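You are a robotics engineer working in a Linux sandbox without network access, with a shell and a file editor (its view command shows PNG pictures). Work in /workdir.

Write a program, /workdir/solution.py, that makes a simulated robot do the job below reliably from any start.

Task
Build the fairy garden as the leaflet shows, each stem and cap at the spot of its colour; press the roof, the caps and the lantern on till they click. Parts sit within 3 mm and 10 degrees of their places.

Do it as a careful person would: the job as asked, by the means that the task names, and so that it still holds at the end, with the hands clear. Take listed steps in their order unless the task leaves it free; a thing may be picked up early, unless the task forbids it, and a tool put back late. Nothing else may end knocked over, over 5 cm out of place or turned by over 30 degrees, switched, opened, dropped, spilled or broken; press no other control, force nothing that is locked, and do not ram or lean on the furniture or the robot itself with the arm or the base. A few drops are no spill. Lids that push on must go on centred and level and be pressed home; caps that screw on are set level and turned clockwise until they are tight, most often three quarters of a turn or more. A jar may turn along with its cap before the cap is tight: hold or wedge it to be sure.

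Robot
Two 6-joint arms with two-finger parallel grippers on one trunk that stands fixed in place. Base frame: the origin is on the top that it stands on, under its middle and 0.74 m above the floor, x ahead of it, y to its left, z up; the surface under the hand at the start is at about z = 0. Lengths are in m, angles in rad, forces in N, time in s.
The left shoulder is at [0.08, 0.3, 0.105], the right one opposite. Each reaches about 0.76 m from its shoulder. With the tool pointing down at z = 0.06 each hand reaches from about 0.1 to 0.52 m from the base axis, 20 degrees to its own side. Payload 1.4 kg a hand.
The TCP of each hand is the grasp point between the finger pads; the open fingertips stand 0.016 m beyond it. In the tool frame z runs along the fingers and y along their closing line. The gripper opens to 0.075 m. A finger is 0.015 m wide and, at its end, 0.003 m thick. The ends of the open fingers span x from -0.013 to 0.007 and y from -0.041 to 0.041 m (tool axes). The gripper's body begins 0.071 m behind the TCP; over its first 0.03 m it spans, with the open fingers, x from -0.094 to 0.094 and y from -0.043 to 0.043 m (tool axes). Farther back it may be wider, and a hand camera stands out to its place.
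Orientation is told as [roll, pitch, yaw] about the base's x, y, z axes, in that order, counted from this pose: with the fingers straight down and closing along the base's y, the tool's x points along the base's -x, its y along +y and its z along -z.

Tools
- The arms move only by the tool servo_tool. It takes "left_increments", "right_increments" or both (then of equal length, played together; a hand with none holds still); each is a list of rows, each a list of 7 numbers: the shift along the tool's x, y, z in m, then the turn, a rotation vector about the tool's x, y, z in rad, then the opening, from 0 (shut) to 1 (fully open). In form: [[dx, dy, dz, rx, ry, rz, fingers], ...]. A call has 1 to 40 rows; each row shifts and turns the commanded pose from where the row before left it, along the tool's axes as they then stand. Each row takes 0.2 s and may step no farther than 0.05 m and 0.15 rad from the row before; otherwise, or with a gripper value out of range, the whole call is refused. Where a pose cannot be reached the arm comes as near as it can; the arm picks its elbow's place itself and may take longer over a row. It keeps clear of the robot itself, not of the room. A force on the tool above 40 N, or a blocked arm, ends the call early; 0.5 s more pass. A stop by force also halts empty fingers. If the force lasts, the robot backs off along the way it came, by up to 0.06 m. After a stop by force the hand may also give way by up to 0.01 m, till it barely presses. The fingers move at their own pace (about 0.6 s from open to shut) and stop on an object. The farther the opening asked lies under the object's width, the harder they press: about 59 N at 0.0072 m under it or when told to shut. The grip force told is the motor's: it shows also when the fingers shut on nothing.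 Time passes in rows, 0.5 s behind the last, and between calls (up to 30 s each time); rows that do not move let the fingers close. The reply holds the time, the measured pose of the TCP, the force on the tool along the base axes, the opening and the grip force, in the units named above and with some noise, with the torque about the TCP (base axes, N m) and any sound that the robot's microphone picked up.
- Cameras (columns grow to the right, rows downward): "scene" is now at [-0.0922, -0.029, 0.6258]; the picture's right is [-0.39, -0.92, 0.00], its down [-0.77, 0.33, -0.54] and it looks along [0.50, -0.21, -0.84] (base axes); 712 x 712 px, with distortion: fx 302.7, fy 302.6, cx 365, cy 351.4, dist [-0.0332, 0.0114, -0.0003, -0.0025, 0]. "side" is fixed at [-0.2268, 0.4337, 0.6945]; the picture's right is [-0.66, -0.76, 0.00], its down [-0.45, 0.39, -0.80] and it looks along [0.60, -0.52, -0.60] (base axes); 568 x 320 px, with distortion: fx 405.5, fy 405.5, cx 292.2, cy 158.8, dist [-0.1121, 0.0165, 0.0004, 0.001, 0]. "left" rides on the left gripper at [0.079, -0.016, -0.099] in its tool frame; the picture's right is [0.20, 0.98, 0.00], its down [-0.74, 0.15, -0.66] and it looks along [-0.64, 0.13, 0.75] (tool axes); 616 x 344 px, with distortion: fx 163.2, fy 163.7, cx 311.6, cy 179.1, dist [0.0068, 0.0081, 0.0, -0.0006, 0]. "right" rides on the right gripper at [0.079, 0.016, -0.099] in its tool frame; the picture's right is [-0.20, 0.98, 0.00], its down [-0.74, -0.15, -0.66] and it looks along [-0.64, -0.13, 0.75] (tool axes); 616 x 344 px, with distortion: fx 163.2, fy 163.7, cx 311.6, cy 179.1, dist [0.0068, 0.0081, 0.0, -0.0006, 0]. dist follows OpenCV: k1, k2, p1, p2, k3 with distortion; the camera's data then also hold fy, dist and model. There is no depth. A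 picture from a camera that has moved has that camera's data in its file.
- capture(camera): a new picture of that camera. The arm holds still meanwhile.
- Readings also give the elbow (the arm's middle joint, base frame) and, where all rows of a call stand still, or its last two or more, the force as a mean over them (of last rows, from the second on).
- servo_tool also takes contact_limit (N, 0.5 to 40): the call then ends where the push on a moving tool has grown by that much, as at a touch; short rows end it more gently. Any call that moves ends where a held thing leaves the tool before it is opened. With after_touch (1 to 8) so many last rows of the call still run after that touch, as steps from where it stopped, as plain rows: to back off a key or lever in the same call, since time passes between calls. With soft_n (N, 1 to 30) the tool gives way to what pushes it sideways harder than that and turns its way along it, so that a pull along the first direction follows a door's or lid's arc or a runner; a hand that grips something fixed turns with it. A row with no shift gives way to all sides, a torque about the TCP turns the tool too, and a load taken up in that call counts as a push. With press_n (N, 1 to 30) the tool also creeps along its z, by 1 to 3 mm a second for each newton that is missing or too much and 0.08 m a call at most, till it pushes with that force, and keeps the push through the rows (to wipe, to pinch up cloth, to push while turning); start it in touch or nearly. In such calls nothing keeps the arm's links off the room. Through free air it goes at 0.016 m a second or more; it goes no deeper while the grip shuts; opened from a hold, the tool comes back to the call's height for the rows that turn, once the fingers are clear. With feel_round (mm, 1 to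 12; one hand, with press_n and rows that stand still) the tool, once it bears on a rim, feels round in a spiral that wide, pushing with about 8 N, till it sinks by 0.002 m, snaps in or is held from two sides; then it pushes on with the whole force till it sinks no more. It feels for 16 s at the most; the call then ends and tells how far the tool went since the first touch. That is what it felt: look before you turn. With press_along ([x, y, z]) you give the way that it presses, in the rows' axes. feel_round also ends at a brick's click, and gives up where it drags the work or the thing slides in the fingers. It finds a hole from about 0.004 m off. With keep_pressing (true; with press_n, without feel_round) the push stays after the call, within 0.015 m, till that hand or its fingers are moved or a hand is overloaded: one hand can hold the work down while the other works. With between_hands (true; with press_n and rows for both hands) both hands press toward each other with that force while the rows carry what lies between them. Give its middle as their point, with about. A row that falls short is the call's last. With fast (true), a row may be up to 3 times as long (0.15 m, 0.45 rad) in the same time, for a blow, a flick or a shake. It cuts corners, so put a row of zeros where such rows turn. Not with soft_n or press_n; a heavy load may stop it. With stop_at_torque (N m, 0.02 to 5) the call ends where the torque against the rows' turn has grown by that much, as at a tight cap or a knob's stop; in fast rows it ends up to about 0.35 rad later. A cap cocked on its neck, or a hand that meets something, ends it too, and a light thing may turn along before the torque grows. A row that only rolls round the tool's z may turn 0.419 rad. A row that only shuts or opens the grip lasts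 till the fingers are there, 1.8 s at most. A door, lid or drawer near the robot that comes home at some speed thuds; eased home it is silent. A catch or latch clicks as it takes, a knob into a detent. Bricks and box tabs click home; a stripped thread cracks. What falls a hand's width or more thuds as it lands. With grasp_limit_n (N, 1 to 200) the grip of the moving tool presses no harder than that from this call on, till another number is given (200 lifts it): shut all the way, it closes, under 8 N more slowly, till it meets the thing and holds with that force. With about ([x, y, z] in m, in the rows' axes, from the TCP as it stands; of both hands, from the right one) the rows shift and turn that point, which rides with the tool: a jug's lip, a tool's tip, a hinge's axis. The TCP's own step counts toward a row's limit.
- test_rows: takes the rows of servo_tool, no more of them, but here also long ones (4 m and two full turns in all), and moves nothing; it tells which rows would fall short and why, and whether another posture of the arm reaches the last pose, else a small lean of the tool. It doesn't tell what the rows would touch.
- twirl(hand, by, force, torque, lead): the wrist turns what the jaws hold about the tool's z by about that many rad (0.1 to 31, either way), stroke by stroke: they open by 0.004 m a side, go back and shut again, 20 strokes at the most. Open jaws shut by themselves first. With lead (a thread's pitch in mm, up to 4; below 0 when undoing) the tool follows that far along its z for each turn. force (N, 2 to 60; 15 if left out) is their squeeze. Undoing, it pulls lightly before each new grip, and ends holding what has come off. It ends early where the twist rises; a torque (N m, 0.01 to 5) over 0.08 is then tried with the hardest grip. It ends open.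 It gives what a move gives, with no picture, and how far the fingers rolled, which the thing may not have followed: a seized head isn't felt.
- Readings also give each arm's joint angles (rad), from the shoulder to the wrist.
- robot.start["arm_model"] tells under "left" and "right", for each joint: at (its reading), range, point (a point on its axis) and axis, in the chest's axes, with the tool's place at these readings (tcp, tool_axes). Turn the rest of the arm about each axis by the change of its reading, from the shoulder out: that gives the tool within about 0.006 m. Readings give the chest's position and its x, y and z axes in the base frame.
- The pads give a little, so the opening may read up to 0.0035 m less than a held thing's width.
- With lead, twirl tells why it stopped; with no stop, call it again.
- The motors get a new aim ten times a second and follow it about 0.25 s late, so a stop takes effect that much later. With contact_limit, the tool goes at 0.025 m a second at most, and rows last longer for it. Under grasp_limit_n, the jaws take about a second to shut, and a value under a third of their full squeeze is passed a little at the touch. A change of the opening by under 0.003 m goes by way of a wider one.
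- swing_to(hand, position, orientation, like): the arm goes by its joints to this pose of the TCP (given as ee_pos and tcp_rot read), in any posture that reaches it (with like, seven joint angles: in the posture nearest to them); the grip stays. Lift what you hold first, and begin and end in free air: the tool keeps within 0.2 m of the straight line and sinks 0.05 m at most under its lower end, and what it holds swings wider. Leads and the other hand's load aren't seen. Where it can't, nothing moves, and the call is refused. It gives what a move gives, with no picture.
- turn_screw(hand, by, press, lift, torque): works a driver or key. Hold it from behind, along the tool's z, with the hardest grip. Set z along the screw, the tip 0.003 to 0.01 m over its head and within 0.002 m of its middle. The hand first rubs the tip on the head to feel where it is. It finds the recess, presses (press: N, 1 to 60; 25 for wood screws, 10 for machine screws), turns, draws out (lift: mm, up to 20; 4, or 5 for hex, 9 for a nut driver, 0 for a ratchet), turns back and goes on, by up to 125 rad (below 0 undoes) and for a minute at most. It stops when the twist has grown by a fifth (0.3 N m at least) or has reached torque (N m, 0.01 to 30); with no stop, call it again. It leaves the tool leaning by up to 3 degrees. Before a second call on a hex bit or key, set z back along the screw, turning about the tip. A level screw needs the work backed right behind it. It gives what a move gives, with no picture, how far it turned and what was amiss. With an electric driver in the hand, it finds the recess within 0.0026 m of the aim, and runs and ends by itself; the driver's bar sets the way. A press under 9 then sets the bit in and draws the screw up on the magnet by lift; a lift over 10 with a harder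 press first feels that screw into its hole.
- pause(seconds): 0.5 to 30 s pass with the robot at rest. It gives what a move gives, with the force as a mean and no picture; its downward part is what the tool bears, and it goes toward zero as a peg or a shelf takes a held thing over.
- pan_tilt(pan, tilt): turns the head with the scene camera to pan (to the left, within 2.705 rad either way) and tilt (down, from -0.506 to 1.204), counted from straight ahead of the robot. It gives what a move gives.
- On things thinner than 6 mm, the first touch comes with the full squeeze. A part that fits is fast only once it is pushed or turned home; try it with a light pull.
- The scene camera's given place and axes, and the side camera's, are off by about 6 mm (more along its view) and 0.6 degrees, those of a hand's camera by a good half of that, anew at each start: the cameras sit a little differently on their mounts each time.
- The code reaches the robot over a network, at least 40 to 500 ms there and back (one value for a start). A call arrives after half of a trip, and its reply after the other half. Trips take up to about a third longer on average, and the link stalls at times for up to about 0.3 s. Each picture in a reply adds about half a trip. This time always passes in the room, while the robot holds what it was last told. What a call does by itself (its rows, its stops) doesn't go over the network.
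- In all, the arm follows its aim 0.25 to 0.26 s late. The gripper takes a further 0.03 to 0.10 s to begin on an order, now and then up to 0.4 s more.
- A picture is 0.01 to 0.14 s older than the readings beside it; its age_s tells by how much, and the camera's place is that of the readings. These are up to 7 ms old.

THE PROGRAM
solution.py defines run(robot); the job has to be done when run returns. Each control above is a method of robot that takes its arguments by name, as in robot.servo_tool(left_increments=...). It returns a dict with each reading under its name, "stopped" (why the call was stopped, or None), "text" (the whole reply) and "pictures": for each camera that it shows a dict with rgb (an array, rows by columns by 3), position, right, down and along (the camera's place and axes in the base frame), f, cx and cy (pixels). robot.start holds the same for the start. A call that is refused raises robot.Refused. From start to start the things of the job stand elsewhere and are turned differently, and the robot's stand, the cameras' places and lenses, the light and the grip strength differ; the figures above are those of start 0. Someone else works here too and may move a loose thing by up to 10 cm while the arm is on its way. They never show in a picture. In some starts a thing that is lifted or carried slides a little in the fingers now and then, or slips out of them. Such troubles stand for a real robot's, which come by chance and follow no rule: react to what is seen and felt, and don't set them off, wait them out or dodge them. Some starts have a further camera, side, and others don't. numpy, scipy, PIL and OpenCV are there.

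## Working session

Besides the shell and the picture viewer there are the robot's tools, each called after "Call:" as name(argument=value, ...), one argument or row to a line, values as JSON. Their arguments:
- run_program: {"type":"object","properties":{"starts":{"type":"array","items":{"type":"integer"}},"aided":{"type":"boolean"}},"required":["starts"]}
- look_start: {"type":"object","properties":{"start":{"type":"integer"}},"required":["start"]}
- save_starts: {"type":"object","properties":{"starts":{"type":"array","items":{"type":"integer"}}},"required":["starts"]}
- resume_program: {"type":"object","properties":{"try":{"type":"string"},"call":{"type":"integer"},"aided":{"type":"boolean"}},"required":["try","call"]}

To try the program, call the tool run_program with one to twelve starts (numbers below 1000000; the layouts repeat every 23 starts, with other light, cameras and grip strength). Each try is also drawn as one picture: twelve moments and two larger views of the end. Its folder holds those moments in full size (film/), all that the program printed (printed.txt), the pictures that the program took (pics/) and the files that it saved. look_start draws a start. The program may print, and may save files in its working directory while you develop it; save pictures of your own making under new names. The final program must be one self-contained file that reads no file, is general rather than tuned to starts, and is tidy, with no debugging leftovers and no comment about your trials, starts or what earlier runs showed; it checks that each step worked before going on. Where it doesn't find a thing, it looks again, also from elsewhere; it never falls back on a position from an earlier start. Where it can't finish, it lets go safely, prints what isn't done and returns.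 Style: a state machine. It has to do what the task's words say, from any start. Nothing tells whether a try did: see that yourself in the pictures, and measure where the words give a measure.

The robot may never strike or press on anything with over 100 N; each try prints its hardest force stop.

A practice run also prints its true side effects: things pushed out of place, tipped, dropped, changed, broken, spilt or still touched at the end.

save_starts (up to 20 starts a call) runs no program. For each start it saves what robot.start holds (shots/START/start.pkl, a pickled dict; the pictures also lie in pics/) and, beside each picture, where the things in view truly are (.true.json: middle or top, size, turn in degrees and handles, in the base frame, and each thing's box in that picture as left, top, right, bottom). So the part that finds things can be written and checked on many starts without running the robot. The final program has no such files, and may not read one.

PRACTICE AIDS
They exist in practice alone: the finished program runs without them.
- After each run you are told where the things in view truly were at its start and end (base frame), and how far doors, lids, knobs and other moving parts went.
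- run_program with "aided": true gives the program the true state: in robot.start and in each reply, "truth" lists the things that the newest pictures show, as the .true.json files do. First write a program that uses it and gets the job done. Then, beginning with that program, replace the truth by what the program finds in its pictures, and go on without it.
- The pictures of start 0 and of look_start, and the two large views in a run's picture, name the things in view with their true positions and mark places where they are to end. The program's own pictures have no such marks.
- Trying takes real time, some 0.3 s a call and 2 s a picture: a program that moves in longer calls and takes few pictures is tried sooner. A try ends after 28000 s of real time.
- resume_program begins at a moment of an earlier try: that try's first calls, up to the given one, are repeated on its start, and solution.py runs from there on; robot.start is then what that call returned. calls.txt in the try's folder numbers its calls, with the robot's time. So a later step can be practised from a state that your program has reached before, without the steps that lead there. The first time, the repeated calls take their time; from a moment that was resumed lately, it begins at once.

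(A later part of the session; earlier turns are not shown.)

```bash
cd /workdir && ls src dev | head -150 && cat build.sh && wc -l src/*.py && for f in src/*.py; do diff -q $f /tmp/src032/$(basename $f); done; cat /tmp/e5.py
```

```text
dev:
__pycache__
a.png
allst.py
an11.py
an11b.py
ba.py
ba0.pkl
ba2.py
ba3.pkl
ba3.py
bench.py
bench2.py
bgeo.py
cal0.pkl
cal3.pkl
calls.py
drag.py
drop.py
fin.py
fing.py
fing2.py
flip.py
frame.pkl
ilc.py
job.py
kfit.py
kfit2.py
kfit3.py
kin.py
kit.json
kit0.py
lay
ld.py
leaf.py
leaf2.py
lean.py
lg.py
ls141.pkl
lv.pkl
m0.png
m1.png
m2.png
m3.png
mk12.py
mkds.py
mont.py
mv.py
oracle.py
orb19.pkl
orb42.pkl
orb65.pkl
orbit.py
ov.py
pic.py
plot.py
prep.py
probe.py
prof.py
raw.py
rec.py
rp.py
sf2.py
sf3.py
shapefit.py
show.py
sn.py
sol.py
t1.py
t10.py
t11.py
t12.py
t13.py
t14.py
t15.py
t16.py
t17.py
t18.py
t19.py
t2.py
t20.py
t21.py
t22.py
t23.py
t24.py
t25.py
t26.py
t27.py
t28.py
t29.py
t3.py
t30.py
t31.py
t32.py
t33.py
t34.py
t35.py
t36.py
t37.py
t38.py
t39.py
t4.py
t40.py
t41.py
t42.py
t43.py
t44.py
t45.py
t46.py
t47.py
t48.py
t49.py
t5.py
t50.py
t51.py
t52.py
t53.py
t54.py
t55.py
t56.py
t57.py
t58.py
t59.py
t6.py
t60.py
t61.py
t62.py
t63.py
t64.py
t65.py
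t66.py
t67.py
t68.pkl
t68.py
t69.py
t7.py
t70.py
t71.py
t72.py
t73.py
t74.py
t8.py
t80.py
t81.py
t82.py
t83.py
t84.py
t85.py
t86.py
t87.py
#!/bin/bash
# ./build.sh            -> final solution.py (lines ending in #dev are dropped);  ./build.sh tail.py -> with a development tail
cd /workdir; (cat src/*.py; echo; echo "def LOG(*a, **k): pass") > dev/sol.py
if [ $# = 0 ]; then cat src/*.py | grep -v '#dev$' > solution.py; else cp dev/sol.py solution.py; fi
for t in "$@"; do echo >> solution.py; cat dev/$t >> solution.py; done
   102 src/00_head.py
    48 src/10_board.py
   130 src/20_chain.py
   143 src/30_view.py
    11 src/32_paints.py
   158 src/34_shape.py
   111 src/36_kit.py
   137 src/38_parts.py
    35 src/40_findboard.py
    75 src/42_room.py
    97 src/44_search.py
   117 src/46_body.py
   220 src/50_arm.py
   150 src/55_grip.py
   306 src/60_table.py
   689 src/70_job.py
  2529 total
Files src/38_parts.py and /tmp/src032/38_parts.py differ
Files src/60_table.py and /tmp/src032/60_table.py differ
Files src/70_job.py and /tmp/src032/70_job.py differ
from ed import *
sub('38_parts.py','''        leans = [(angles[a], lean) for a, b''','''        rests[rests > 170] = 180
        leans = [(angles[a], lean) for a, b''')
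sub('38_parts.py','''        self.pose = self.last_place = self.seat = None
''','''        self.domed = name.endswith("cap")
        self.pose = self.last_place = self.seat = None
''')
sub('38_parts.py','''    def done(self):
''','''    def on_dome(self, T):
        return self.domed and tilt_of(T) > 3

    def on_rim(self, T):
        return self.domed and 1.5 < tilt_of(T) < 3

    def done(self):
''')
sub('60_table.py','''    def match_stance(self, part, view):
''','''    @staticmethod
    def bore_shows(part, view, T):
        """Above 0 where a view shows the dark bore of a part that lies upside down at T, below 0 where it ought to but doesn't."""
        span = np.linspace(-0.45, 0.45, 13) * part.radius
        bright = plan_view(view, T, span, span, 0, np.where(view.free > 0.5, view.rgb.max(-1), 1))
        return (0.65 - bright.min() / (np.median(bright) + 0.001)) * 2 * unit(view.pose[:3, 3] - T[:3, 3])[2] ** 2

    def match_stance(self, part, view):
''')
sub('60_table.py','''and part.rests[-1] > 3:''','''and part.rests[-1] > 3 and not part.on_rim(part.pose):''')
sub('60_table.py','''        scores = [quality - 0.008 * tilt_of(T) for T, quality in turned]''','''        scores = [quality - 0.008 * tilt_of(T) + (part.on_dome(T) and self.bore_shows(part, view, T)) for T, quality in turned]''')
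sub('60_table.py','''fits=turned)''','''fits=[(T, s) for (T, _), s in zip(turned, scores)])''')
sub('60_table.py','''    def free_spots(self, part):
''','''    def side_spots(self, part):
        """Free poses on the table along the garden base's sides, with y pointing away from it."""
        spots = [self.board @ flat(0, 0, side * np.pi / 2) @ shift(*np.roll(BOARD_HALF, side) * MM * [along, 1])
                 for side in range(4) for along in (-0.7, 0, 0.7)]
        solids = self.known([part]) + self.clutter
        return [spot for spot in spots if min(solid.distance(apply(spot, (0, 0.03, 0.01))) for solid in solids) > 0.025]

    def free_spots(self, part):
''')
sub('70_job.py','''    def stopover(self, part, without=()):
        """A free spot where a part is easier to take, and the grip that takes it there."""
        spots, best = [flat(*place, yaw_of(self.table.board)) for place in self.table.free_spots(part)[:8]], (-np.inf, None, None)
''','''    def propping(self, part, spots, without):
        """No grip turns a cap all the way over: the spot and grip that first stand it on its rim, against the garden base."""
        tips = [part.tipped(angle) for angle in np.radians([100, 110, 120])]
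        rolls = np.array([shift(y=0.002 - apply(T, part.cloud)[:, 1].min()) @ T @ flat(0, 0, spin)
                          for T in tips for spin in np.radians(ALL_ROUND)])
        ways = [(side, self.best_grip(part, part.pose, side, rolls, 20 * tilt_of(rolls), without))
                for side in self.table.side_spots(part)]
        for side, grip in sorted((way for way in ways if way[1]), key=lambda way: -way[1].score):
            if any(self.righting_grip(part, side @ grip.roll, spot) for spot in spots[:3]):
                return side, grip
        return None, None

    def stopover(self, part, without=()):
        """A free spot where a part is easier to take, and the grip that takes it there."""
        spots, best = [flat(*place, yaw_of(self.table.board)) for place in self.table.free_spots(part)[:8]], (-np.inf, None, None)
        if part.on_dome(part.pose):
            return self.propping(part, spots, without)
''')
```

```bash
cd /workdir && cat src/70_job.py
```

```text
# ---------------------------------------------------------------- the job

HOVER = 0.0035
MOST_MISSES = 22
MOST_ATTEMPTS = 9


class Job:
    """The state machine: each state is a method that returns the next one."""

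    def __init__(self, robot):
        self.robot = robot
        self.table = Table()
        self.arms = [Arm(robot, "right"), Arm(robot, "left")]
        self.views, self.head, self.surveyed, self.setbacks, self.draws = [], None, False, 0, 0
        self.part = self.grip = self.spot = self.held = self.mouth = self.board = None

    # ------------------------------------------------------------ moving

    def solids(self, arm, without=()):
        other, = (each for each in self.arms if each is not arm)
        middles, radii = other.body.balls(other.q, other.opening)
        balls = [Solid(shift(*middle), 0, 0, radius, radius, -radius)
                 for middle, radius in zip(middles[0], radii + 0.015) if radius > 0.033]
        return self.table.known(without) + self.table.clutter + balls

    def travel(self, arm, goal):
        """Takes the arm, with what it holds, to a posture, high over all that stands about."""
        load, without = None, []
        if self.held is not None:
            points = apply(self.held, self.part.cloud)
            points = points[np.unique((points / 0.012).round(), axis=0, return_index=True)[1]]
            load, without = np.c_[points, np.full(len(points), 0.004)], [self.part]
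        solids = self.solids(arm, without) + [Solid(shift(), 2, 2, 0, HEADROOM - 0.012)]
        way = None
        if arm.chain.margin(goal) > 0.025:
            way = arm.body.route(arm.q, goal, solids, max(arm.opening, arm.grip), load, 0.014 if arm.calibrated else 0.025)
        if way is None:
            raise Trouble("no free way")
        path = []
        for a, b in zip([arm.q] + way, way):
            path += path[-1:] + arm.sweep(a, b)
        arm.follow(path)

    def tuck(self, arm, swings=np.arange(-1.1, 0.5, 0.1)):
        """Folds an arm and swings it to the first of these angles where it has room."""
        postures = np.array([(swing, -0.5, 1.95, 1.35, np.pi / 2, 0) for swing in swings])
        self.travel(arm, postures[arm.body.room(postures, self.solids(arm), FULL_OPENING, enough=0.03).round(3).argmax()])

    def go_down(self, berth, tool, above=0.0):
        """Lowers the hand along a berth's way."""
        arm = self.arm
        middle = shift(z=berth.lift) @ tool
        arm.follow(arm.line(middle))
        arm.settle(middle, leeway(np.clip(berth.room / MM / 2, 1, 3), 5, 2, 2), rounds=2)
        arm.follow(arm.line(shift(z=above) @ tool, 0.006))

    def go_up(self, berth):
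        arm = self.arm
        low = arm.tool(arm.q)
        clear, middle, high = shift(z=0.009) @ low, shift(z=berth.lift) @ low, berth.way(low)[2]
        path = arm.line(clear, 0.004) + arm.line(middle, 0.008, clear)
        arm.follow(path + (list(np.linspace(path[-1], high, 5)[1:]) if arm.chain.margin(high) > 0 else []))

    def lift_out(self):
        """Lifts the hand, with what it holds, over all that stands about."""
        arm = self.arm
        lowest = apply(arm.tool(), FINGERTIPS if self.held is None else apply(self.held, self.part.cloud))[:, 2].min()
        if lowest < 0.2:
            arm.follow(arm.rise(max(HEADROOM - lowest, 0.015), 0.008))

    # ------------------------------------------------------------ looking

    def overview(self, picture=None):
        """A view from the head, with what the arms hide marked in it."""
        view = View(picture or self.robot.capture(camera="scene")["pictures"]["scene"])
        if self.head is not None:
            view.pose = self.head
        for arm in self.arms:
            middles, radii = arm.body.balls(arm.q, arm.opening)
            middles, radii = np.r_[middles[0], arm.chain.points[:2]], np.r_[radii, 0.05, 0.055]
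            for middle, radius in zip(apply(inverse(view.pose), middles), radii + 0.01):
                cv2.circle(view.bare, np.int32(view.pixels(middle)), int(view.focal[0] * radius / max(middle[2], 0.1)), 0.1, -1)
        view.hide([])
        return view

    def place_room(self):
        """Folds the arm away and notes where the wall and the leaflet are. Returns the view from the head that shows them."""
        self.tuck(self.arm)
        table, view = self.table, self.overview()
        if self.arm.calibrated:
            table.register(view)
            self.head = view.pose
        else:
            table.find_board(view)
        table.place_wall([view])
        table.place_leaflet(view)
        return view

    def postures(self, arm, places):
        """Free postures with the fingers at these places, turned at random."""
        turns = arm.body.random.uniform((-0.3, -0.7, -1.7), (0.3, 0.25, 1.7), (len(places), 3))
        swings = np.arctan2(places[:, 1] - arm.chain.foot[1], places[:, 0] - arm.chain.foot[0])
        q = arm.solve(np.array([flat(*place[:2], swing, place[2]) @ tool_pose(0, roll, pitch) @ flat(0, 0, spin)
                                for place, swing, (roll, pitch, spin) in zip(places, swings, turns)]))
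        q = q[arm.chain.margin(q) > 0.06]
        return q[arm.body.room(q, self.solids(arm), FULL_OPENING) > 0.025]

    def best_views(self, cells, count):
        """Postures from which the hand camera sees these places well."""
        arm = self.arm
        places = arm.body.random.choice(cells, 1200) + arm.body.random.uniform((-0.15, -0.15, 0.1), (0.1, 0.15, 0.2), (1200, 3))
        q = self.postures(arm, places)
        points = carry(inverse(arm.chain.camera(q)), cells)
        values = sample(arm.lens.free, arm.lens.pixels(points)) * np.clip((0.45 - norm(points)) / 0.2, 0, 1)
        eyes, need, chosen = arm.chain.camera(q)[:, :3, 3], np.ones(len(cells)), []
        for _ in range(count):
            chosen.append((values @ need).argmax())
            need *= 1 - 0.7 * values[chosen[-1]]
            values *= np.minimum(norm(eyes - eyes[chosen[-1]]) / 0.1, 1)[:, None]
        return sorted(q[chosen], key=lambda posture: posture[0])

    def look(self, posture, learn=False):
        """Takes a picture from a posture; with `learn`, it improves the arm's calibration."""
        arm, table = self.arm, self.table
        arm.grip = FULL_OPENING
        self.travel(arm, posture)
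        view = arm.picture()
        board = table.sight(view, 0.04) if learn else None
        if board is None and not arm.calibrated:
            board = table.sight(view, 0.12)
        if board is not None:
            seen, spell = inverse(board) @ view.pose, arm.sightings[-1][3] if arm.sightings else 0
            if arm.sightings and norm(between(table.board, board)[:2]) > 0.012 + 0.03 / len(arm.sightings):
                spell += 1
                table.move_board(board)
            arm.sightings.append((view.q, view.lag, seen, spell))
            arm.chain.calibrate(arm.sightings, table.board)
            arm.hand = inverse(arm.chain.mount @ step(arm.chain.errors[21:]))
            board = levelled(arm.chain.camera(view.q, view.lag) @ inverse(seen))
            if self.surveyed:
                arm.chain.frame = table.board @ inverse(board) @ arm.chain.frame
            else:
                table.board = board
            view.pose = arm.chain.camera(view.q, view.lag)
        return view

    def look_round(self, learn=False):
        """Views of the whole table round the garden base."""
        board = self.table.board
        x, y = np.mgrid[0.08:0.6:0.03, -0.38:0.39:0.03].reshape(2, -1)
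        cells = np.c_[x, y + board[1, 3], 0 * x]
        cells = cells[(abs(apply(inverse(board), cells)[:, :2]) > BOARD_HALF * MM).any(1)]
        return [self.look(posture, learn) for posture in self.best_views(cells, 7)]

    def sight_board(self):
        """A new view; notes the garden base as it lies to the hand just now."""
        table, before, view = self.table, self.table.board, self.arm.picture()
        if self.held is not None:
            self.part.pose = view.pose @ self.arm.hand @ self.held
        board = table.sight(view)
        if board is None:
            board = table.sight(view, 0.12)
            if board is not None:
                table.move_board(board)
                board = table.sight(view)
        LOG("sight", board=board, old=table.board)  #dev
        if board is None:
            raise Trouble("the garden base is out of sight")
        table.move_board(board)
        self.board = board
        if self.held is not None and norm(between(before, board)[:2]) > 0.012:
            raise Shifted("the garden base has moved")
        return view

    def fit_held(self, view, spread, slacks=(2, 1, 1, 0, 0, 0)):
        """The held part's pose in the fingers as a view shows it, if it may be off by `spread`, and how well it fits."""
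        part, tool = self.part, view.pose @ self.arm.hand
        self.table.unhide(view, part)
        T, quality = fit_shape([view], part.shape, tool @ self.held, spread_about(self.grip.pinch, spread), slacks,
                               floor=self.table.floor(tool @ self.held))
        LOG("measure", name=part.name, quality=quality / part.usual_fit, old=tool @ self.held, T=T, tool=tool, pinch=self.grip.pinch, loose=len(slacks) > 6)  #dev
        return inverse(tool) @ T, quality / part.usual_fit

    def in_hand(self):
        """How unsure a part's pose in the fingers is: the pads square it and set it in their middle."""
        return sigmas(1.8, 0.3, 0.9, 0.2, 0.1, 2 if self.part.period == 360 and not self.part.flat_sided else 0.05)

    def check_held(self, view):
        """Measures the held part again, and makes sure that it hasn't slid or tipped far in the fingers."""
        near, quality = self.fit_held(view, self.in_hand())
        far, best = self.fit_held(view, sigmas(5, 0.3, 5, 0.2, 15, 0.05), (5, 4, 3, 3, 2, 2, 1, 1, 0, 0))
        slide = between(near @ self.grip.pinch, far @ self.grip.pinch)
        self.held = far if best > quality + 0.14 else near
        if max(best, quality) < 0.1:
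            raise Trouble("it isn't held as it should be")
        if self.held is far and (norm(slide[:3]) > 0.005 or norm(slide[3:]) > 0.09):
            raise Trouble("it has slid in the fingers")

    def sits(self, part, view):
        """Whether a view shows a part in its place in the garden."""
        self.table.unhide(view, part)
        seat = self.board @ part.seat
        T, quality = fit_shape([view], part.shape, seat, sigmas(3, 3, 0, 0.3, 0.3, 3 * bool(part.period)),
                               (2, 1, 1, 0, 0), floor=self.table.floor(part.pose))
        LOG("verify", name=part.name, quality=quality / part.usual_fit, T=T, old=seat, clicked=self.arm.clicked, worth=self.table.worth(view, part, seat), pinch=self.grip and self.grip.pinch)  #dev
        return quality > 0.35 * part.usual_fit and norm(between(seat, T)[:3]) < 0.005

    def leans(self, part, view):
        """Whether a view shows a thin part tipped against the side of its slot."""
        self.table.unhide(view, part)
        seat, pivot = self.board @ part.seat, shift(z=SLOT_DEPTH * MM / 2)
        spread = spread_about(pivot, sigmas(1.2, 0.7, 0, 5, 0, 0.4))
        guesses = [seat @ pivot @ pose(rot([angle, 0, 0])) @ inverse(pivot) for angle in np.radians([-10, 0, 10])]
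        T, _ = best_fit(fit_shape([view], part.shape, guess, spread, (3, 2, 1, 1, 0), LAWN * MM) for guess in guesses)
        LOG("lean", name=part.name, angle=np.degrees(between(seat, T)[3]))  #dev
        return abs(between(seat, T)[3]) > np.radians(4.5)

    def missing(self, parts, count):
        """Looks at seated parts from several sides; returns those that no good view shows in their places."""
        table, verdicts = self.table, {part: [] for part in parts}
        for posture in self.best_views(np.array([apply(part.pose, part.middle) for part in parts]), count):
            self.travel(self.arm, posture)
            try:
                view = self.sight_board()
            except Trouble:
                continue
            for part in parts:
                table.unhide(view, part)
                if table.worth(view, part, part.pose) > 0.3:
                    verdicts[part].append(self.sits(part, view))
        return [part for part in parts if len(verdicts[part]) > 1 and not any(verdicts[part])]

    # ------------------------------------------------------------ planning

    def best_grip(self, part, start, goal, rolls, costs=0.0, without=(), slant=0.0):
        """The best grip of either arm that takes a part from a pose to a goal, or None."""
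        best, without = None, [part, *without]
        for arm in self.arms:
            solids = self.solids(arm, without) if arm is self.arm else self.table.known(without) + self.table.clutter
            for grip in find_grips(arm, part, start, goal, rolls, costs + np.zeros(len(rolls)), solids, slant):
                grip.score -= 4 * (not arm.calibrated) + (arm is not self.arm)
                grip.score -= 6 * sum(grip.likeness(old) for old in part.failures if old)
                if best is None or grip.score > best.score:
                    best = grip
        return best

    def last_grip(self, part, start):
        """The best grip that takes a part from a pose to its place in the garden, or None."""
        return self.best_grip(part, start, self.table.board @ part.goal, part.rolls)

    def righting_grip(self, part, start, spot, without=(), slant=0.0):
        """The best grip that leaves a part standing on a spot of the table, or at least nearer to that, or None."""
        tipped, turns = tipping(start), np.radians(ALL_ROUND)
        ways = [(turn, np.copysign(rest + lean, tipped), lean, spin) for turn in turns
                for rest, lean in part.leans if rest + lean < max(abs(tipped) - 0.1, 0.01)
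                for spin in (turns[::3] if tipped > 3.1 and not part.flat_sided else [0])]
        rolls = np.array([flat(0, 0, turn) @ part.tipped(angle) @ flat(0, 0, spin) for turn, angle, _, spin in ways])
        costs = [3 * abs(wrap(turn, np.radians(part.period or 15))) + 10 * (abs(angle) + lean) for turn, angle, lean, _ in ways]
        return self.best_grip(part, start, spot, rolls, costs, without, slant)

    def shifting_grip(self, part, spot, without, slant):
        """The best grip that lays a fallen part on a spot of the table, turned so that it can be righted there, or None."""
        rolls = np.array([flat(0, 0, turn) @ part.resting(tipping(part.pose)) for turn in np.radians(ALL_ROUND[::2])])
        if self.best_grip(part, part.pose, spot, rolls, 0, without, slant) is None:
            return None
        onwards = [self.righting_grip(part, spot @ roll, spot) for roll in rolls]
        return self.best_grip(part, part.pose, spot, rolls, [-grip.score if grip else np.inf for grip in onwards], without, slant)

    def propping(self, part, spots, without):
        """No grip turns a cap all the way over: the spot and grip that first stand it on its rim, against the garden base."""
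< truncated lines 275-370 >
...@ shift(-0.002), leeway(1.2, 2, 1, 2), PAD)
        arm.dip(HOVER + HANDLE.lead + 0.002, PAD)
        arm.set_grip(0)
        if abs(arm.opening - grip.width) < 0.005:
            arm.haul(away)
        arm.set_grip(grip.width + 0.009)
        self.go_up(grip.place)
        self.sight_board()
        return self.draw_board

    def choose(self):
        for parts in self.table.steps:
            waiting = [part for part in parts if not part.done() and len(part.failures) + part.moves < MOST_ATTEMPTS
                       and (part.after is None or part.after.seat is not None)]
            if waiting:
                self.part, self.grip, self.setbacks = min(waiting, key=lambda part: len(part.failures)), None, 0
                return self.seek if self.part.pose is None else self.straighten if self.part.askew else self.plan
        self.part = self.grip = None
        return self.inspect

    def seek(self):
        table = self.table
        places = [part.last_place for part in table.parts if part.pose is None and part.last_place is not None]
        if self.part.racked and table.rack is not None:
            places.append(table.rack[:3, 3])
        if places:
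            ring = np.pad(np.r_[0.04 * circle(6), 0.1 * circle(12)], ((0, 0), (0, 1)))
            views = [self.look(posture) for posture in self.best_views(np.concatenate([ring + place for place in places]), 3)]
            table.find_parts(views + [self.overview()], everywhere=False)
        if self.part.pose is None:
            views = self.look_round()
            self.tuck(self.arm)
            table.find_parts(views + [self.overview()])
        if self.part.pose is None:
            self.part.moves += 2
            raise Trouble("not found")
        return self.plan

    def plan(self):
        part = self.part
        self.spot, self.grip = None, self.last_grip(part, part.pose) if part.stands() or part.racked else None
        if self.grip is None:
            self.spot, self.grip = self.stopover(part)
        return self.make_room if self.grip is None else self.get_ready

    def make_room(self):
        """Moves the nearest loose part away, if it is such parts that keep the fingers off."""
        part = self.part
        away = {other: norm(other.pose[:3, 3] - part.pose[:3, 3]) - other.radius for other in self.table.parts
                if other is not part and other.pose is not None and other.seat is None}
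        near = sorted((other for other in away if away[other] < 0.11), key=away.get)
        if part.failures and self.stopover(part, near)[1]:
            for other in near:
                self.spot, self.grip = self.stopover(other)
                if self.grip:
                    self.part, part.moves = other, part.moves + 1
                    return self.get_ready
        if part.failures:
            part.doubt()
        raise Trouble("no way to grip it")

    def get_ready(self):
        LOG("grip", name=self.part.name, score=self.grip.score, hold=self.grip.hold, side=self.grip.arm.side, spot=self.spot, rooms=(self.grip.pick.room, self.grip.place.room), roll=self.grip.roll, start=self.part.pose)  #dev
        if self.grip.arm is not self.arm:
            self.tuck(self.arm)
            self.arm = self.grip.arm
        return self.approach if self.arm.calibrated else self.calibrate

    def approach(self):
        part, table, grip, arm = self.part, self.table, self.grip, self.arm
        arm.grip = grip.pick.opening
        self.travel(arm, grip.pick.way(part.pose @ grip.onset)[2])
        before, view = part.pose, arm.picture()
        if not table.review(view, part):
            part.moves += 0.5
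            return self.seek if part.moves < MOST_ATTEMPTS else self.choose
        table.match_stance(part, view)
        LOG("above", name=part.name, T=part.pose, old=before)  #dev
        change = between(before, part.pose)
        if norm(change[:3]) > 0.008 or norm(change[3:]) > 0.15:
            part.moves += 0.5
            return self.plan if part.moves < MOST_ATTEMPTS else self.choose
        return self.grasp

    def grasp(self):
        part, grip, arm = self.part, self.grip, self.arm
        tool = part.pose @ grip.onset
        self.go_down(grip.pick, tool, 0.001)
        if arm.tool()[2, 3] - tool[2, 3] > 0.009:
            raise Trouble("something is in the fingers' way")
        if arm.settle(tool, leeway(1.2, 1, 0.7, 1.2), PAD, 3) > 1.8 and arm.settle(tool, leeway(2.2, 1.8, 1.3, 2.2), PAD) > 1.6:
            raise Trouble("the fingers don't get round it")
        arm.set_grip(0)
        LOG("grasp", name=part.name, old=tool, tool=arm.tool(), opening=arm.opening)  #dev
        if not -0.006 < arm.opening - grip.width < 0.004 or arm.opening < 0.001:
            if part.failures or not part.stands():
                part.doubt()
            raise Trouble("not gripped")
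        view = arm.picture()
        tool, pinch = view.pose @ arm.hand, part.pose @ grip.pinch
        squared = between(pinch, tool @ inverse(grip.hold) @ grip.pinch) * [0, 1, 0, 1, 0, part.flat_sided or part.period == 60]
        self.held = inverse(tool) @ pinch @ step(squared) @ inverse(grip.pinch)
        self.held, _ = self.fit_held(view, self.in_hand())
        self.go_up(grip.pick)
        return self.carry

    def carry(self):
        part, grip, arm = self.part, self.grip, self.arm
        self.travel(arm, grip.place.way(self.goal(self.table.board) @ inverse(self.held))[2])
        if self.spot is not None:
            return self.set_down
        view = self.sight_board()
        self.check_held(view)
        self.mouth, arm.clicked = Mouth(part, unit(part.pose[:3, 3] - view.pose[:3, 3]) @ self.board[:3, :3]), False
        self.go_down(grip.place, self.goal(self.board) @ inverse(self.held), part.lead + HOVER + 0.001)
        return self.align

    def hover(self, rounds):
        """Holds the part so that the shoulder will lower it onto the likeliest place of its peg, ring or slot."""
        part, arm, foot = self.part, self.arm, self.held[:3, 3]
        way, turn = arm.arc(foot)
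        slant = np.eye(6)
        slant[:2, 2] = way[:2]
        weights = leeway(0.55 * part.play / MM, 1.5, 1, 0.5 if part.flat_sided else 2) @ slant
        touching = arm.line(self.goal(self.board @ shift(*self.mouth.aim + part.lead * UP)) @ inverse(self.held))[-1]
        return arm.settle(arm.tool(touching - HOVER * turn), weights, foot, rounds)

    def offset(self):
        """Where the held part seems to be from its goal, in the garden base's axes."""
        return (inverse(self.board @ self.part.goal) @ self.arm.tool() @ self.held)[:3, 3]

    def height(self):
        """How far the held part is over its goal."""
        return self.offset()[2] - self.mouth.aim[2]

    def align(self):
        self.hover(2)
        view = self.sight_board()
        if self.mouth.misses == 0:
            self.held, _ = self.fit_held(view, self.in_hand() / 100)
        self.hover(4)
        return self.probe

    def probe(self):
        part, arm, foot = self.part, self.arm, self.held[:3, 3]
        depth = np.clip(7 / (arm.chain.STIFFNESS @ arm.arc(foot)[1] ** 2), 0.004, 0.0065)
        landing = self.offset() + (self.height() - part.lead) * arm.arc(foot)[0] @ self.board[:3, :3]  #dev
        for _ in range(2):
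            arm.dip(max(self.height() - part.lead, 0) + depth, foot)
            sunk = part.lead - self.height()
            LOG("probe", name=part.name, sunk=sunk, n=self.mouth.misses, landing=landing, at=self.offset(), force=arm.force, aim=self.mouth.aim, part=inverse(self.board) @ arm.tool() @ self.held, pinch=self.grip.pinch)  #dev
            if sunk > 0.0045 or arm.clicked:
                return self.press
            if sunk < 0.0015:
                break
        self.sight_board()
        chance = self.mouth.touched(self.offset(), False)
        LOG("touch", at=self.offset(), chance=chance, lead=part.lead)  #dev
        if chance > 0.35:
            return self.press
        self.mouth.aim_anew()
        return self.back_off

    def back_off(self):
        arm = self.arm
        lift = self.part.lead + HOVER + 0.001 - self.height()
        arm.follow(arm.rise(lift, 0.004) if lift > 0.008 else [arm.q - lift * arm.arc(self.held[:3, 3])[1]])
        if self.mouth.misses >= MOST_MISSES:
            raise Trouble("it doesn't go in")
        return self.align

    def press(self):
        part, arm = self.part, self.arm
        if self.height() > 0.0015 and not arm.clicked:
            arm.follow(arm.line(shift(z=-self.height()) @ arm.tool(arm.q), 0.003))
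        for force in (7, 12, 18, 25) if part.clicks else (5, 10):
            if arm.clicked or force > 12 and self.height() > 0.003 or force == 10 and self.height() < 0.0005:
                break
            arm.push(force, self.held[:3, 3])
            LOG("press", name=part.name, asked=force, force=arm.force, at=self.offset(), clicked=arm.clicked)  #dev
        arm.relax()
        if arm.clicked:
            return self.release
        self.held, _ = self.fit_held(self.sight_board(), self.in_hand() / 4)
        chance = self.mouth.touched(self.offset(), True)
        LOG("seated", at=self.offset(), chance=chance)  #dev
        if chance > 0.5 and not part.clicks:
            return self.release
        self.mouth.aim_anew(aside=0.1 < chance < 0.5)
        return self.back_off

    def set_down(self):
        arm, tool = self.arm, self.goal(self.table.board) @ inverse(self.held)
        self.go_down(self.grip.place, tool, HOVER)
        arm.settle(shift(z=HOVER) @ tool, leeway(4, 2, 1, 4), PAD)
        arm.dip(arm.tool()[2, 3] - tool[2, 3] + 0.003, PAD)
        return self.release

    def release(self):
        part, table, arm = self.part, self.table, self.arm
        if self.spot is None:
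            part.pose, part.seat = self.goal(table.board), part.goal @ self.grip.roll
        else:
            part.pose, part.moves = levelled(arm.tool() @ self.held), part.moves + 0.5
            if tilt_of(self.grip.roll) > 0.1:
                part.lose()
        self.held = None
        arm.set_grip(self.grip.place.opening)
        self.go_up(self.grip.place)
        return self.verify if self.spot is None else self.choose

    def verify(self):
        part, view = self.part, self.sight_board()
        part.askew = part.racked and self.leans(part, view)
        if not self.sits(part, view) and self.missing([part], 3):
            part.lose()
            raise Trouble("it isn't in its place")
        return self.choose

    def straighten(self):
        """Narrows the fingers round a part that leans in its slot, so that it falls back upright."""
        part, arm, seat = self.part, self.arm, self.table.board @ self.part.seat
        grips = [grip for grip in find_grips(arm, part, seat, seat, part.rolls[:1], np.zeros(1), self.solids(arm, [part]))
                 if grip.width < 0.006 and grip.pick.opening > 2 * GAPS[0]]
        if not grips:
            raise Trouble("no way to set it upright")
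        grip = max(grips, key=lambda each: each.score)
        arm.grip, part.moves = grip.pick.opening, part.moves + 1
        self.travel(arm, grip.pick.way(seat @ grip.hold)[2])
        self.sight_board()
        tool = self.board @ part.seat @ grip.hold
        self.go_down(grip.pick, tool, 0.001)
        if arm.settle(tool, leeway(0.7, 2, 1.5, 2), PAD) < 2:
            arm.set_grip(grip.width + 0.002)
            arm.set_grip(grip.pick.opening)
        self.go_up(grip.pick)
        return self.verify

    def recover(self):
        """After a trouble: lifts the hand out, and goes on by what it still holds."""
        part, arm = self.part, self.arm
        if self.held is not None:
            arm.set_grip(0)
            if arm.opening < 0.001:
                part.pose, self.held = arm.tool() @ self.held, None
                part.lose()
        if self.held is None and arm.grip == 0:
            arm.set_grip(min(arm.opening + 0.012, FULL_OPENING))
        self.lift_out()
        return self.find_room if not self.surveyed else self.choose if self.held is None else self.put_aside

    def follow_board(self):
        self.lift_out()
        return self.carry

    def put_aside(self):
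        part, grip, solids = self.part, self.grip, self.solids(self.arm, [self.part])
        turns = np.radians(ALL_ROUND)
        for place in self.table.free_spots(part)[self.setbacks - 1:]:
            spots = np.array([flat(*place, yaw_of(self.table.board) + turn) for turn in turns])
            reach = Reach(self.arm, spots @ grip.roll @ inverse(self.held), grip.width, grip.place.lift, 0, solids)
            best = np.argmax(reach.score - abs(wrap(turns)))
            if np.isfinite(reach.score[best]):
                self.spot, grip.place = spots[best], reach.berth(best)
                return self.carry
        return self.let_go

    def let_go(self):
        """The last resort: lowers the held part on the spot till it bears on something, and opens the fingers."""
        part, arm = self.part, self.arm
        for _ in range(40):
            before = arm.tool()[2, 3]
            arm.dip(0.006, PAD)
            if before - arm.tool()[2, 3] < 0.003:
                break
        part.pose, self.held = arm.tool() @ self.held, None
        part.lose()
        return self.recover

    def inspect(self):
        self.arm.grip = FULL_OPENING
        seated = [part for part in self.table.parts if part.seat is not None]
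        gone = self.missing(seated, 4) if seated and not self.setbacks else []
        for part in gone:
            part.lose()
            part.failures.append(None)
        return self.choose if gone else self.finish

    def finish(self):
        self.tuck(self.arm)
        return self.report

    def report(self):
        left = [part.name for part in self.table.parts if not part.done()]
        print("not done: " + ", ".join(left) if left else "the garden is built")

    def after_trouble(self, trouble):
        """The state that follows one that has failed."""
        LOG("trouble", text=str(trouble))  #dev
        print(f"{self.part.name if self.part else 'garden'}: {trouble}")
        self.setbacks += 1
        if self.part:
            self.part.failures.append(self.grip)
        if self.setbacks > 7:
            return self.report
        if self.setbacks > 4 and self.held is not None:
            return self.let_go
        return self.follow_board if isinstance(trouble, Shifted) else self.recover


def run(robot):
    job = Job(robot)
    state = job.find_room
    while state:
        LOG("state", state=state.__name__, name=job.part and job.part.name)  #dev
        try:
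            state = state()
        except (Trouble, robot.Refused, ValueError) as trouble:
            if isinstance(trouble, ValueError): import traceback; print(traceback.format_exc()[-400:])  #dev
            state = job.after_trouble(trouble)
```

```bash
cd /workdir && sed -n 270,375p src/70_job.py; cat src/38_parts.py
```

```text
        onwards = [self.righting_grip(part, spot @ roll, spot) for roll in rolls]
        return self.best_grip(part, part.pose, spot, rolls, [-grip.score if grip else np.inf for grip in onwards], without, slant)

    def propping(self, part, spots, without):
        """No grip turns a cap all the way over: the spot and grip that first stand it on its rim, against the garden base."""
        tips = [part.tipped(angle) for angle in np.radians([100, 110, 120])]
        rolls = np.array([shift(y=0.002 - apply(T, part.cloud)[:, 1].min()) @ T @ flat(0, 0, spin)
                          for T in tips for spin in np.radians(ALL_ROUND)])
        ways = [(side, self.best_grip(part, part.pose, side, rolls, 20 * tilt_of(rolls), without))
                for side in self.table.side_spots(part)]
        for side, grip in sorted((way for way in ways if way[1]), key=lambda way: -way[1].score):
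            if any(self.righting_grip(part, side @ grip.roll, spot) for spot in spots[:3]):
                return side, grip
        return None, None

    def stopover(self, part, without=()):
        """A free spot where a part is easier to take, and the grip that takes it there."""
        spots, best = [flat(*place, yaw_of(self.table.board)) for place in self.table.free_spots(part)[:8]], (-np.inf, None, None)
        if part.on_dome(part.pose):
            return self.propping(part, spots, without)
        for slant in (0, 0.25, -0.25, 0.45, -0.45):
            for number, spot in enumerate(spots):
                grip = self.righting_grip(part, part.pose, spot, without, slant)
                onward = grip and self.last_grip(part, levelled(spot @ grip.roll))
                if onward or grip and not part.stands():
                    best = max(best, (grip.score + (onward.score if onward else -20), spot, grip), key=lambda each: each[0])
                if best[0] > -20 - 5 * number:
                    return best[1:]
            for spot in spots if best[1] is None and not part.stands() else []:
                grip = self.shifting_grip(part, spot, without, slant)
                if grip:
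                    return spot, grip
        return best[1:]

    def goal(self, board):
        """The pose to which the part is being brought."""
        return (board @ self.part.goal if self.spot is None else self.spot) @ self.grip.roll

    # ------------------------------------------------------------ states

    def find_room(self):
        table, view = self.table, self.overview(self.robot.start["pictures"]["scene"])
        for pan in (-0.5, 0.0, -1.0, 0.6):
            if table.find_board(view):
                break
            self.robot.pan_tilt(pan=pan, tilt=1.0)
            view = self.overview()
        if table.board is None:
            return self.report
        table.take_as_crowded()
        table.place_wall([view])
        self.tuck(self.arms[1], [-1.0])
        self.place_room()
        return self.calibrate

    def calibrate(self):
        arm = self.arm
        extent = np.array([0.22, 0.11, 0.05] if self.surveyed else [0.12, 0.07, 0.035])
        places = arm.body.random.uniform(-extent, extent, (int(10000 * extent[0]), 3)) + (0.095 + extent[2]) * UP
        q = self.postures(arm, apply(self.table.board, places))
        cameras = inverse(arm.chain.camera(q)) @ self.table.board
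        points = carry(cameras, BOARD_EDGES[0][::9])
        shown = (sample(arm.lens.free, arm.lens.pixels(points)) * (norm(points) < 0.35)).mean(1)
        chosen, q = [q[shown.argmax()]], q[shown >= max(np.median(shown), 0.6 * shown.max())]
        for _ in range(6):
            chosen.append(q[norm((q[:, None] - chosen) * [1, 1, 1, 1, 1, 0.5]).min(1).argmax()])
        self.views = [self.look(posture, learn=True) for posture in chosen[:1] + sorted(chosen[1:], key=lambda each: each[5])]
        if len(arm.sightings) < 5:
            raise Trouble("the garden base is out of sight")
        arm.calibrated = True
        return self.choose if self.surveyed else self.survey

    def survey(self):
        arm, table = self.arm, self.table
        self.place_room()
        self.views += self.look_round(learn=True)
        for view in self.views:
            view.pose = arm.chain.camera(view.q, view.lag)
        overviews = [self.overview(), self.place_room()]
        overviews[0].pose = self.head
        table.place_wall(self.views, refine=True)
        LOG("wall", T=table.fixtures["wall"].pose if "wall" in table.fixtures else None)  #dev
        table.find_parts(self.views + overviews)
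        self.views, self.surveyed = [], True
        return self.draw_board

    def draw_board(self):
        """Slides the garden base away if it lies too near the arm."""
        arm, start, away = self.arm, self.table.board @ HANDLE.goal, self.table.board_shift(self.arm.chain.foot)
        if away is None or self.draws == 3:
            return self.choose
        grips = find_grips(arm, HANDLE, start, shift(*away) @ start, HANDLE.rolls, np.zeros(1), self.solids(arm))
        if not grips:
            raise Trouble("no way to slide the garden base")
        grip = max(grips, key=lambda each: each.score)
        arm.grip, self.draws = grip.width + 0.009, self.draws + 1
        self.travel(arm, grip.pick.way(start @ grip.hold)[2])
        self.sight_board()
        tool = self.board @ HANDLE.goal @ grip.hold
        self.go_down(grip.pick, tool, HOVER)
        arm.settle(shift(*-HOVER * arm.arc(PAD)[0]) @ tool @ shift(-0.002), leeway(1.2, 2, 1, 2), PAD)
        arm.dip(HOVER + HANDLE.lead + 0.002, PAD)
        arm.set_grip(0)
        if abs(arm.opening - grip.width) < 0.005:
            arm.haul(away)
        arm.set_grip(grip.width + 0.009)


# ---------------------------------------------------------------- the parts and their places

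ALL_ROUND = range(0, 360, 15)
SLOT_DEPTH = 7
RACK_HALF, RACK_FLOOR, RACK_TOP = (0.034, 0.073), 0.005, 0.013
RACK_SLOTS = [shift(0, y, RACK_FLOOR) for y in (-0.06, -0.02, 0.02, 0.06)]
RACK = rack_shape()

# The share of a picture's contrast that a part's plain shape explains, where it is not about 0.62.
USUAL_FITS = {"lamp post": 0.8, "stump": 0.78, "upper storey": 0.75, "tea light": 0.72, "bridge": 0.7, "lantern": 0.68,
              "short stem": 0.52, "door": 0.5, "fence": 0.5}


class Part:
    """One part of the kit, and what is known of it.

    place: x, y and height over the lawn of its underside, once it is seated.
    lead: how far above that it first meets its peg, ring or slot.
    grips: the turns (degrees) in which the fingers may close on it, its width there, and the fingertips' height.
    period: the turn (degrees) after which it looks the same; 0 if it is round.
    after: the part that has to be seated first.
    """

    def __init__(self, name, shape, paints, place, lead, grips, period=0, after=None, clicks=False, racked=False):
        self.name, self.shape, self.paints, self.grips = name, shape, paints, grips
        self.goal = shift(place[0] * MM, place[1] * MM, (LAWN + place[2]) * MM)
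        self.lead, self.period, self.after, self.clicks, self.racked = lead * MM, period, after, clicks, racked
        self.rolls = np.array([flat(0, 0, np.radians(turn)) for turn in range(0, 360, period or 15)])
        corners = shape.corners.reshape(-1, 3)
        self.cloud = corners[np.unique((corners / 0.005).round(), axis=0, return_index=True)[1]]
        self.height, self.radius = corners[:, 2].max(), norm(corners[:, :2]).max()
        self.flat_sided = racked or period == 180
        self.usual_fit = USUAL_FITS.get(name, 0.62)
        self.play = 0.0006 if self.flat_sided or place[:2] == COTTAGE and self.radius > 0.01 else 0.001
        self.middle = UP * np.average(shape.centres[:, 2], weights=shape.areas)
        self.rests, self.leans = self.balance()
        self.domed = name.endswith("cap")
        self.pose = self.last_place = self.seat = None
        self.failures, self.decoys, self.moves, self.sureness, self.askew = [], [], 0, 0.0, False

    def tipped(self, angle):
        """Its pose on the table when it is tipped about its x axis."""
        T = pose(rot([angle, 0, 0])) @ shift(*-self.middle)
        return shift(z=-apply(T, self.shape.corners)[..., 2].min()) @ T

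    def balance(self):
        """The angles by which it can be tipped and stay so, and for each some angles from which it falls back to that."""
        angles = np.radians(np.arange(120 if self.racked else 181))
        heights = np.array([apply(self.tipped(angle), self.middle)[2] for angle in angles])
        rests = np.flatnonzero((heights == ndimage.minimum_filter1d(heights, 41, mode="mirror")) | (angles == 0))
        rests[rests > 170] = 180
        leans = [(angles[a], lean) for a, b in zip(rests, rests[1:])
                 for lean in np.linspace(0, 0.75, 4) * angles[heights[a:b].argmax()]]
        return np.union1d(angles[rests], -angles[rests] * (self.name == "door")), leans

    def resting(self, angle):
        """Its pose on the table when it rests tipped by about that angle."""
        return self.tipped(self.rests[abs(self.rests - angle).argmin()])

    def flipped(self):
        """Its pose if it is the other way up, or lies the other way round."""
        ground = apply(self.pose, self.shape.corners)[..., 2].min()
        return levelled(self.pose @ shift(*self.middle), ground) @ flat(0, 0, np.pi) @ self.resting(np.pi - tipping(self.pose))

    def stands(self):
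        return tilt_of(self.pose) < 0.1

    def on_dome(self, T):
        return self.domed and tilt_of(T) > 3

    def on_rim(self, T):
        return self.domed and 1.5 < tilt_of(T) < 3

    def done(self):
        return self.seat is not None and not self.askew

    def lose(self):
        if self.pose is not None:
            self.last_place = self.pose[:3, 3] * [1, 1, 0]
        self.pose, self.seat, self.sureness, self.askew = None, None, 0.0, False

    def doubt(self):
        """Gives up a pose that has led to nothing, and trusts it less if it is found again."""
        self.decoys.append(self.pose)
        self.lose()

    def trust(self, T):
        """How much a find at T counts: less where it has fallen over, has left the rack, or was sought in vain."""
        doubts = sum(norm(T[:3, 3] - each[:3, 3]) < 0.02 and abs(T[2, 2] - each[2, 2]) < 0.5 for each in self.decoys)
        if self.racked and abs(T[2, 3] - RACK_FLOOR) > MM:
            doubts += 1 + T[2, 2]
        return (1 - 0.08 * tilt_of(T)) * 0.8 ** doubts

    def solids(self, T):
        if self.flat_sided:
            return [Solid(T, *self.shape.corners.max((0, 1))[:2], 0, self.height)]
        heights, radii = self.shape.corners[..., 2], norm(self.shape.corners[..., :2])
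        slim = radii[heights > 0.6 * self.height].max()
        return [Solid(T, 0, 0, self.radius, heights[radii > slim + MM].max(initial=0) + 0.004), Solid(T, 0, 0, slim, self.height)]


# The bar between the bridge's slots serves as a handle for the garden base.
HANDLE = Part("handle", Shape(slab([-17.4, 17.4], 0, 1, -10, 10, "stone")), [], (*np.mean(BRIDGE_SLOTS, 0), 0), SLOT_DEPTH - 1,
              [((90, 270), 34.8, 1)], period=360)


def kit():
    """The parts of each step of the leaflet."""
    def round_grip(width, tips):
        return [(ALL_ROUND, width, tips)]

    door = Part("door", door_shape(), ["teal"], (*DOOR_SLOT, -SLOT_DEPTH), SLOT_DEPTH,
                [((90, 270), 23.8, 13), ((0, 180), 4.6, 25)], period=360, racked=True)
    light = Part("tea light", tea_light_shape(), ["white", "flame"], (*COTTAGE, 0), 6, round_grip(34, 7.5))
    lower = Part("lower storey", lower_storey_shape(), ["cream", "cream inside"], (*COTTAGE, 0), 6,
                 round_grip(55, 18), period=360, after=light)
    upper = Part("upper storey", upper_storey_shape(), ["pink", "pink inside"], (*COTTAGE, 39), 7,
                 round_grip(48, 17), period=360, after=lower)
    roof = Part("roof", roof_shape(), ["red"], (*COTTAGE, 70), 7, round_grip(18.4, 42) + round_grip(32.8, -5),
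                after=upper, clicks=True)
    pot = Part("chimney pot", chimney_pot_shape(), ["clay", "clay inside"], (*COTTAGE, 126), 8, round_grip(16.6, 4), after=roof)
    post = Part("lamp post", lamp_post_shape(), ["iron"], (*SPOTS["black"], 0), 10, round_grip(13, 30))
    stems, tops = [], [Part("lantern", lantern_shape(), ["iron", "pane"], (*SPOTS["black"], 58), 7,
                            [(range(0, 360, 60), 19.4, 4)], period=60, after=post, clicks=True)]
    for size, top, colour, radius in (("tall", 52, "purple", 20), ("medium", 38, "yellow", 17.5), ("short", 24, "blue", 15)):
        stems.append(Part(size + " stem", stem_shape(top, colour), ["cream", "brass"], (*SPOTS[colour], 0), 10,
                          round_grip(15, top / 2)))
        tops.append(Part(colour + " cap", cap_shape(radius, colour), [colour], (*SPOTS[colour], top), 7,
                         round_grip(2 * radius, 1.5), after=stems[-1], clicks=True))
    stump = Part("stump", stump_shape(), ["bark", "sawn"], (*SPOTS["brown"], 0), 10, round_grip(26.5, 6))
    bridge = Part("bridge", bridge_shape(), ["wood", "rail"], (*np.mean(BRIDGE_SLOTS, 0), -SLOT_DEPTH), SLOT_DEPTH,
                  [((0, 180), 20, 12), ((90, 270), 56, 3)], period=180)
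    fences = [Part("fence", fence_shape(), ["white"], (*slot, -SLOT_DEPTH), SLOT_DEPTH,
                   [((0, 180), 4.6, 15), ((90, 270), 43.4, 13)], period=180, racked=True) for slot in FENCE_SLOTS]
    return [[door, light], [lower], [upper], [roof], [pot], [post, *stems], tops, [stump, bridge], fences]
```

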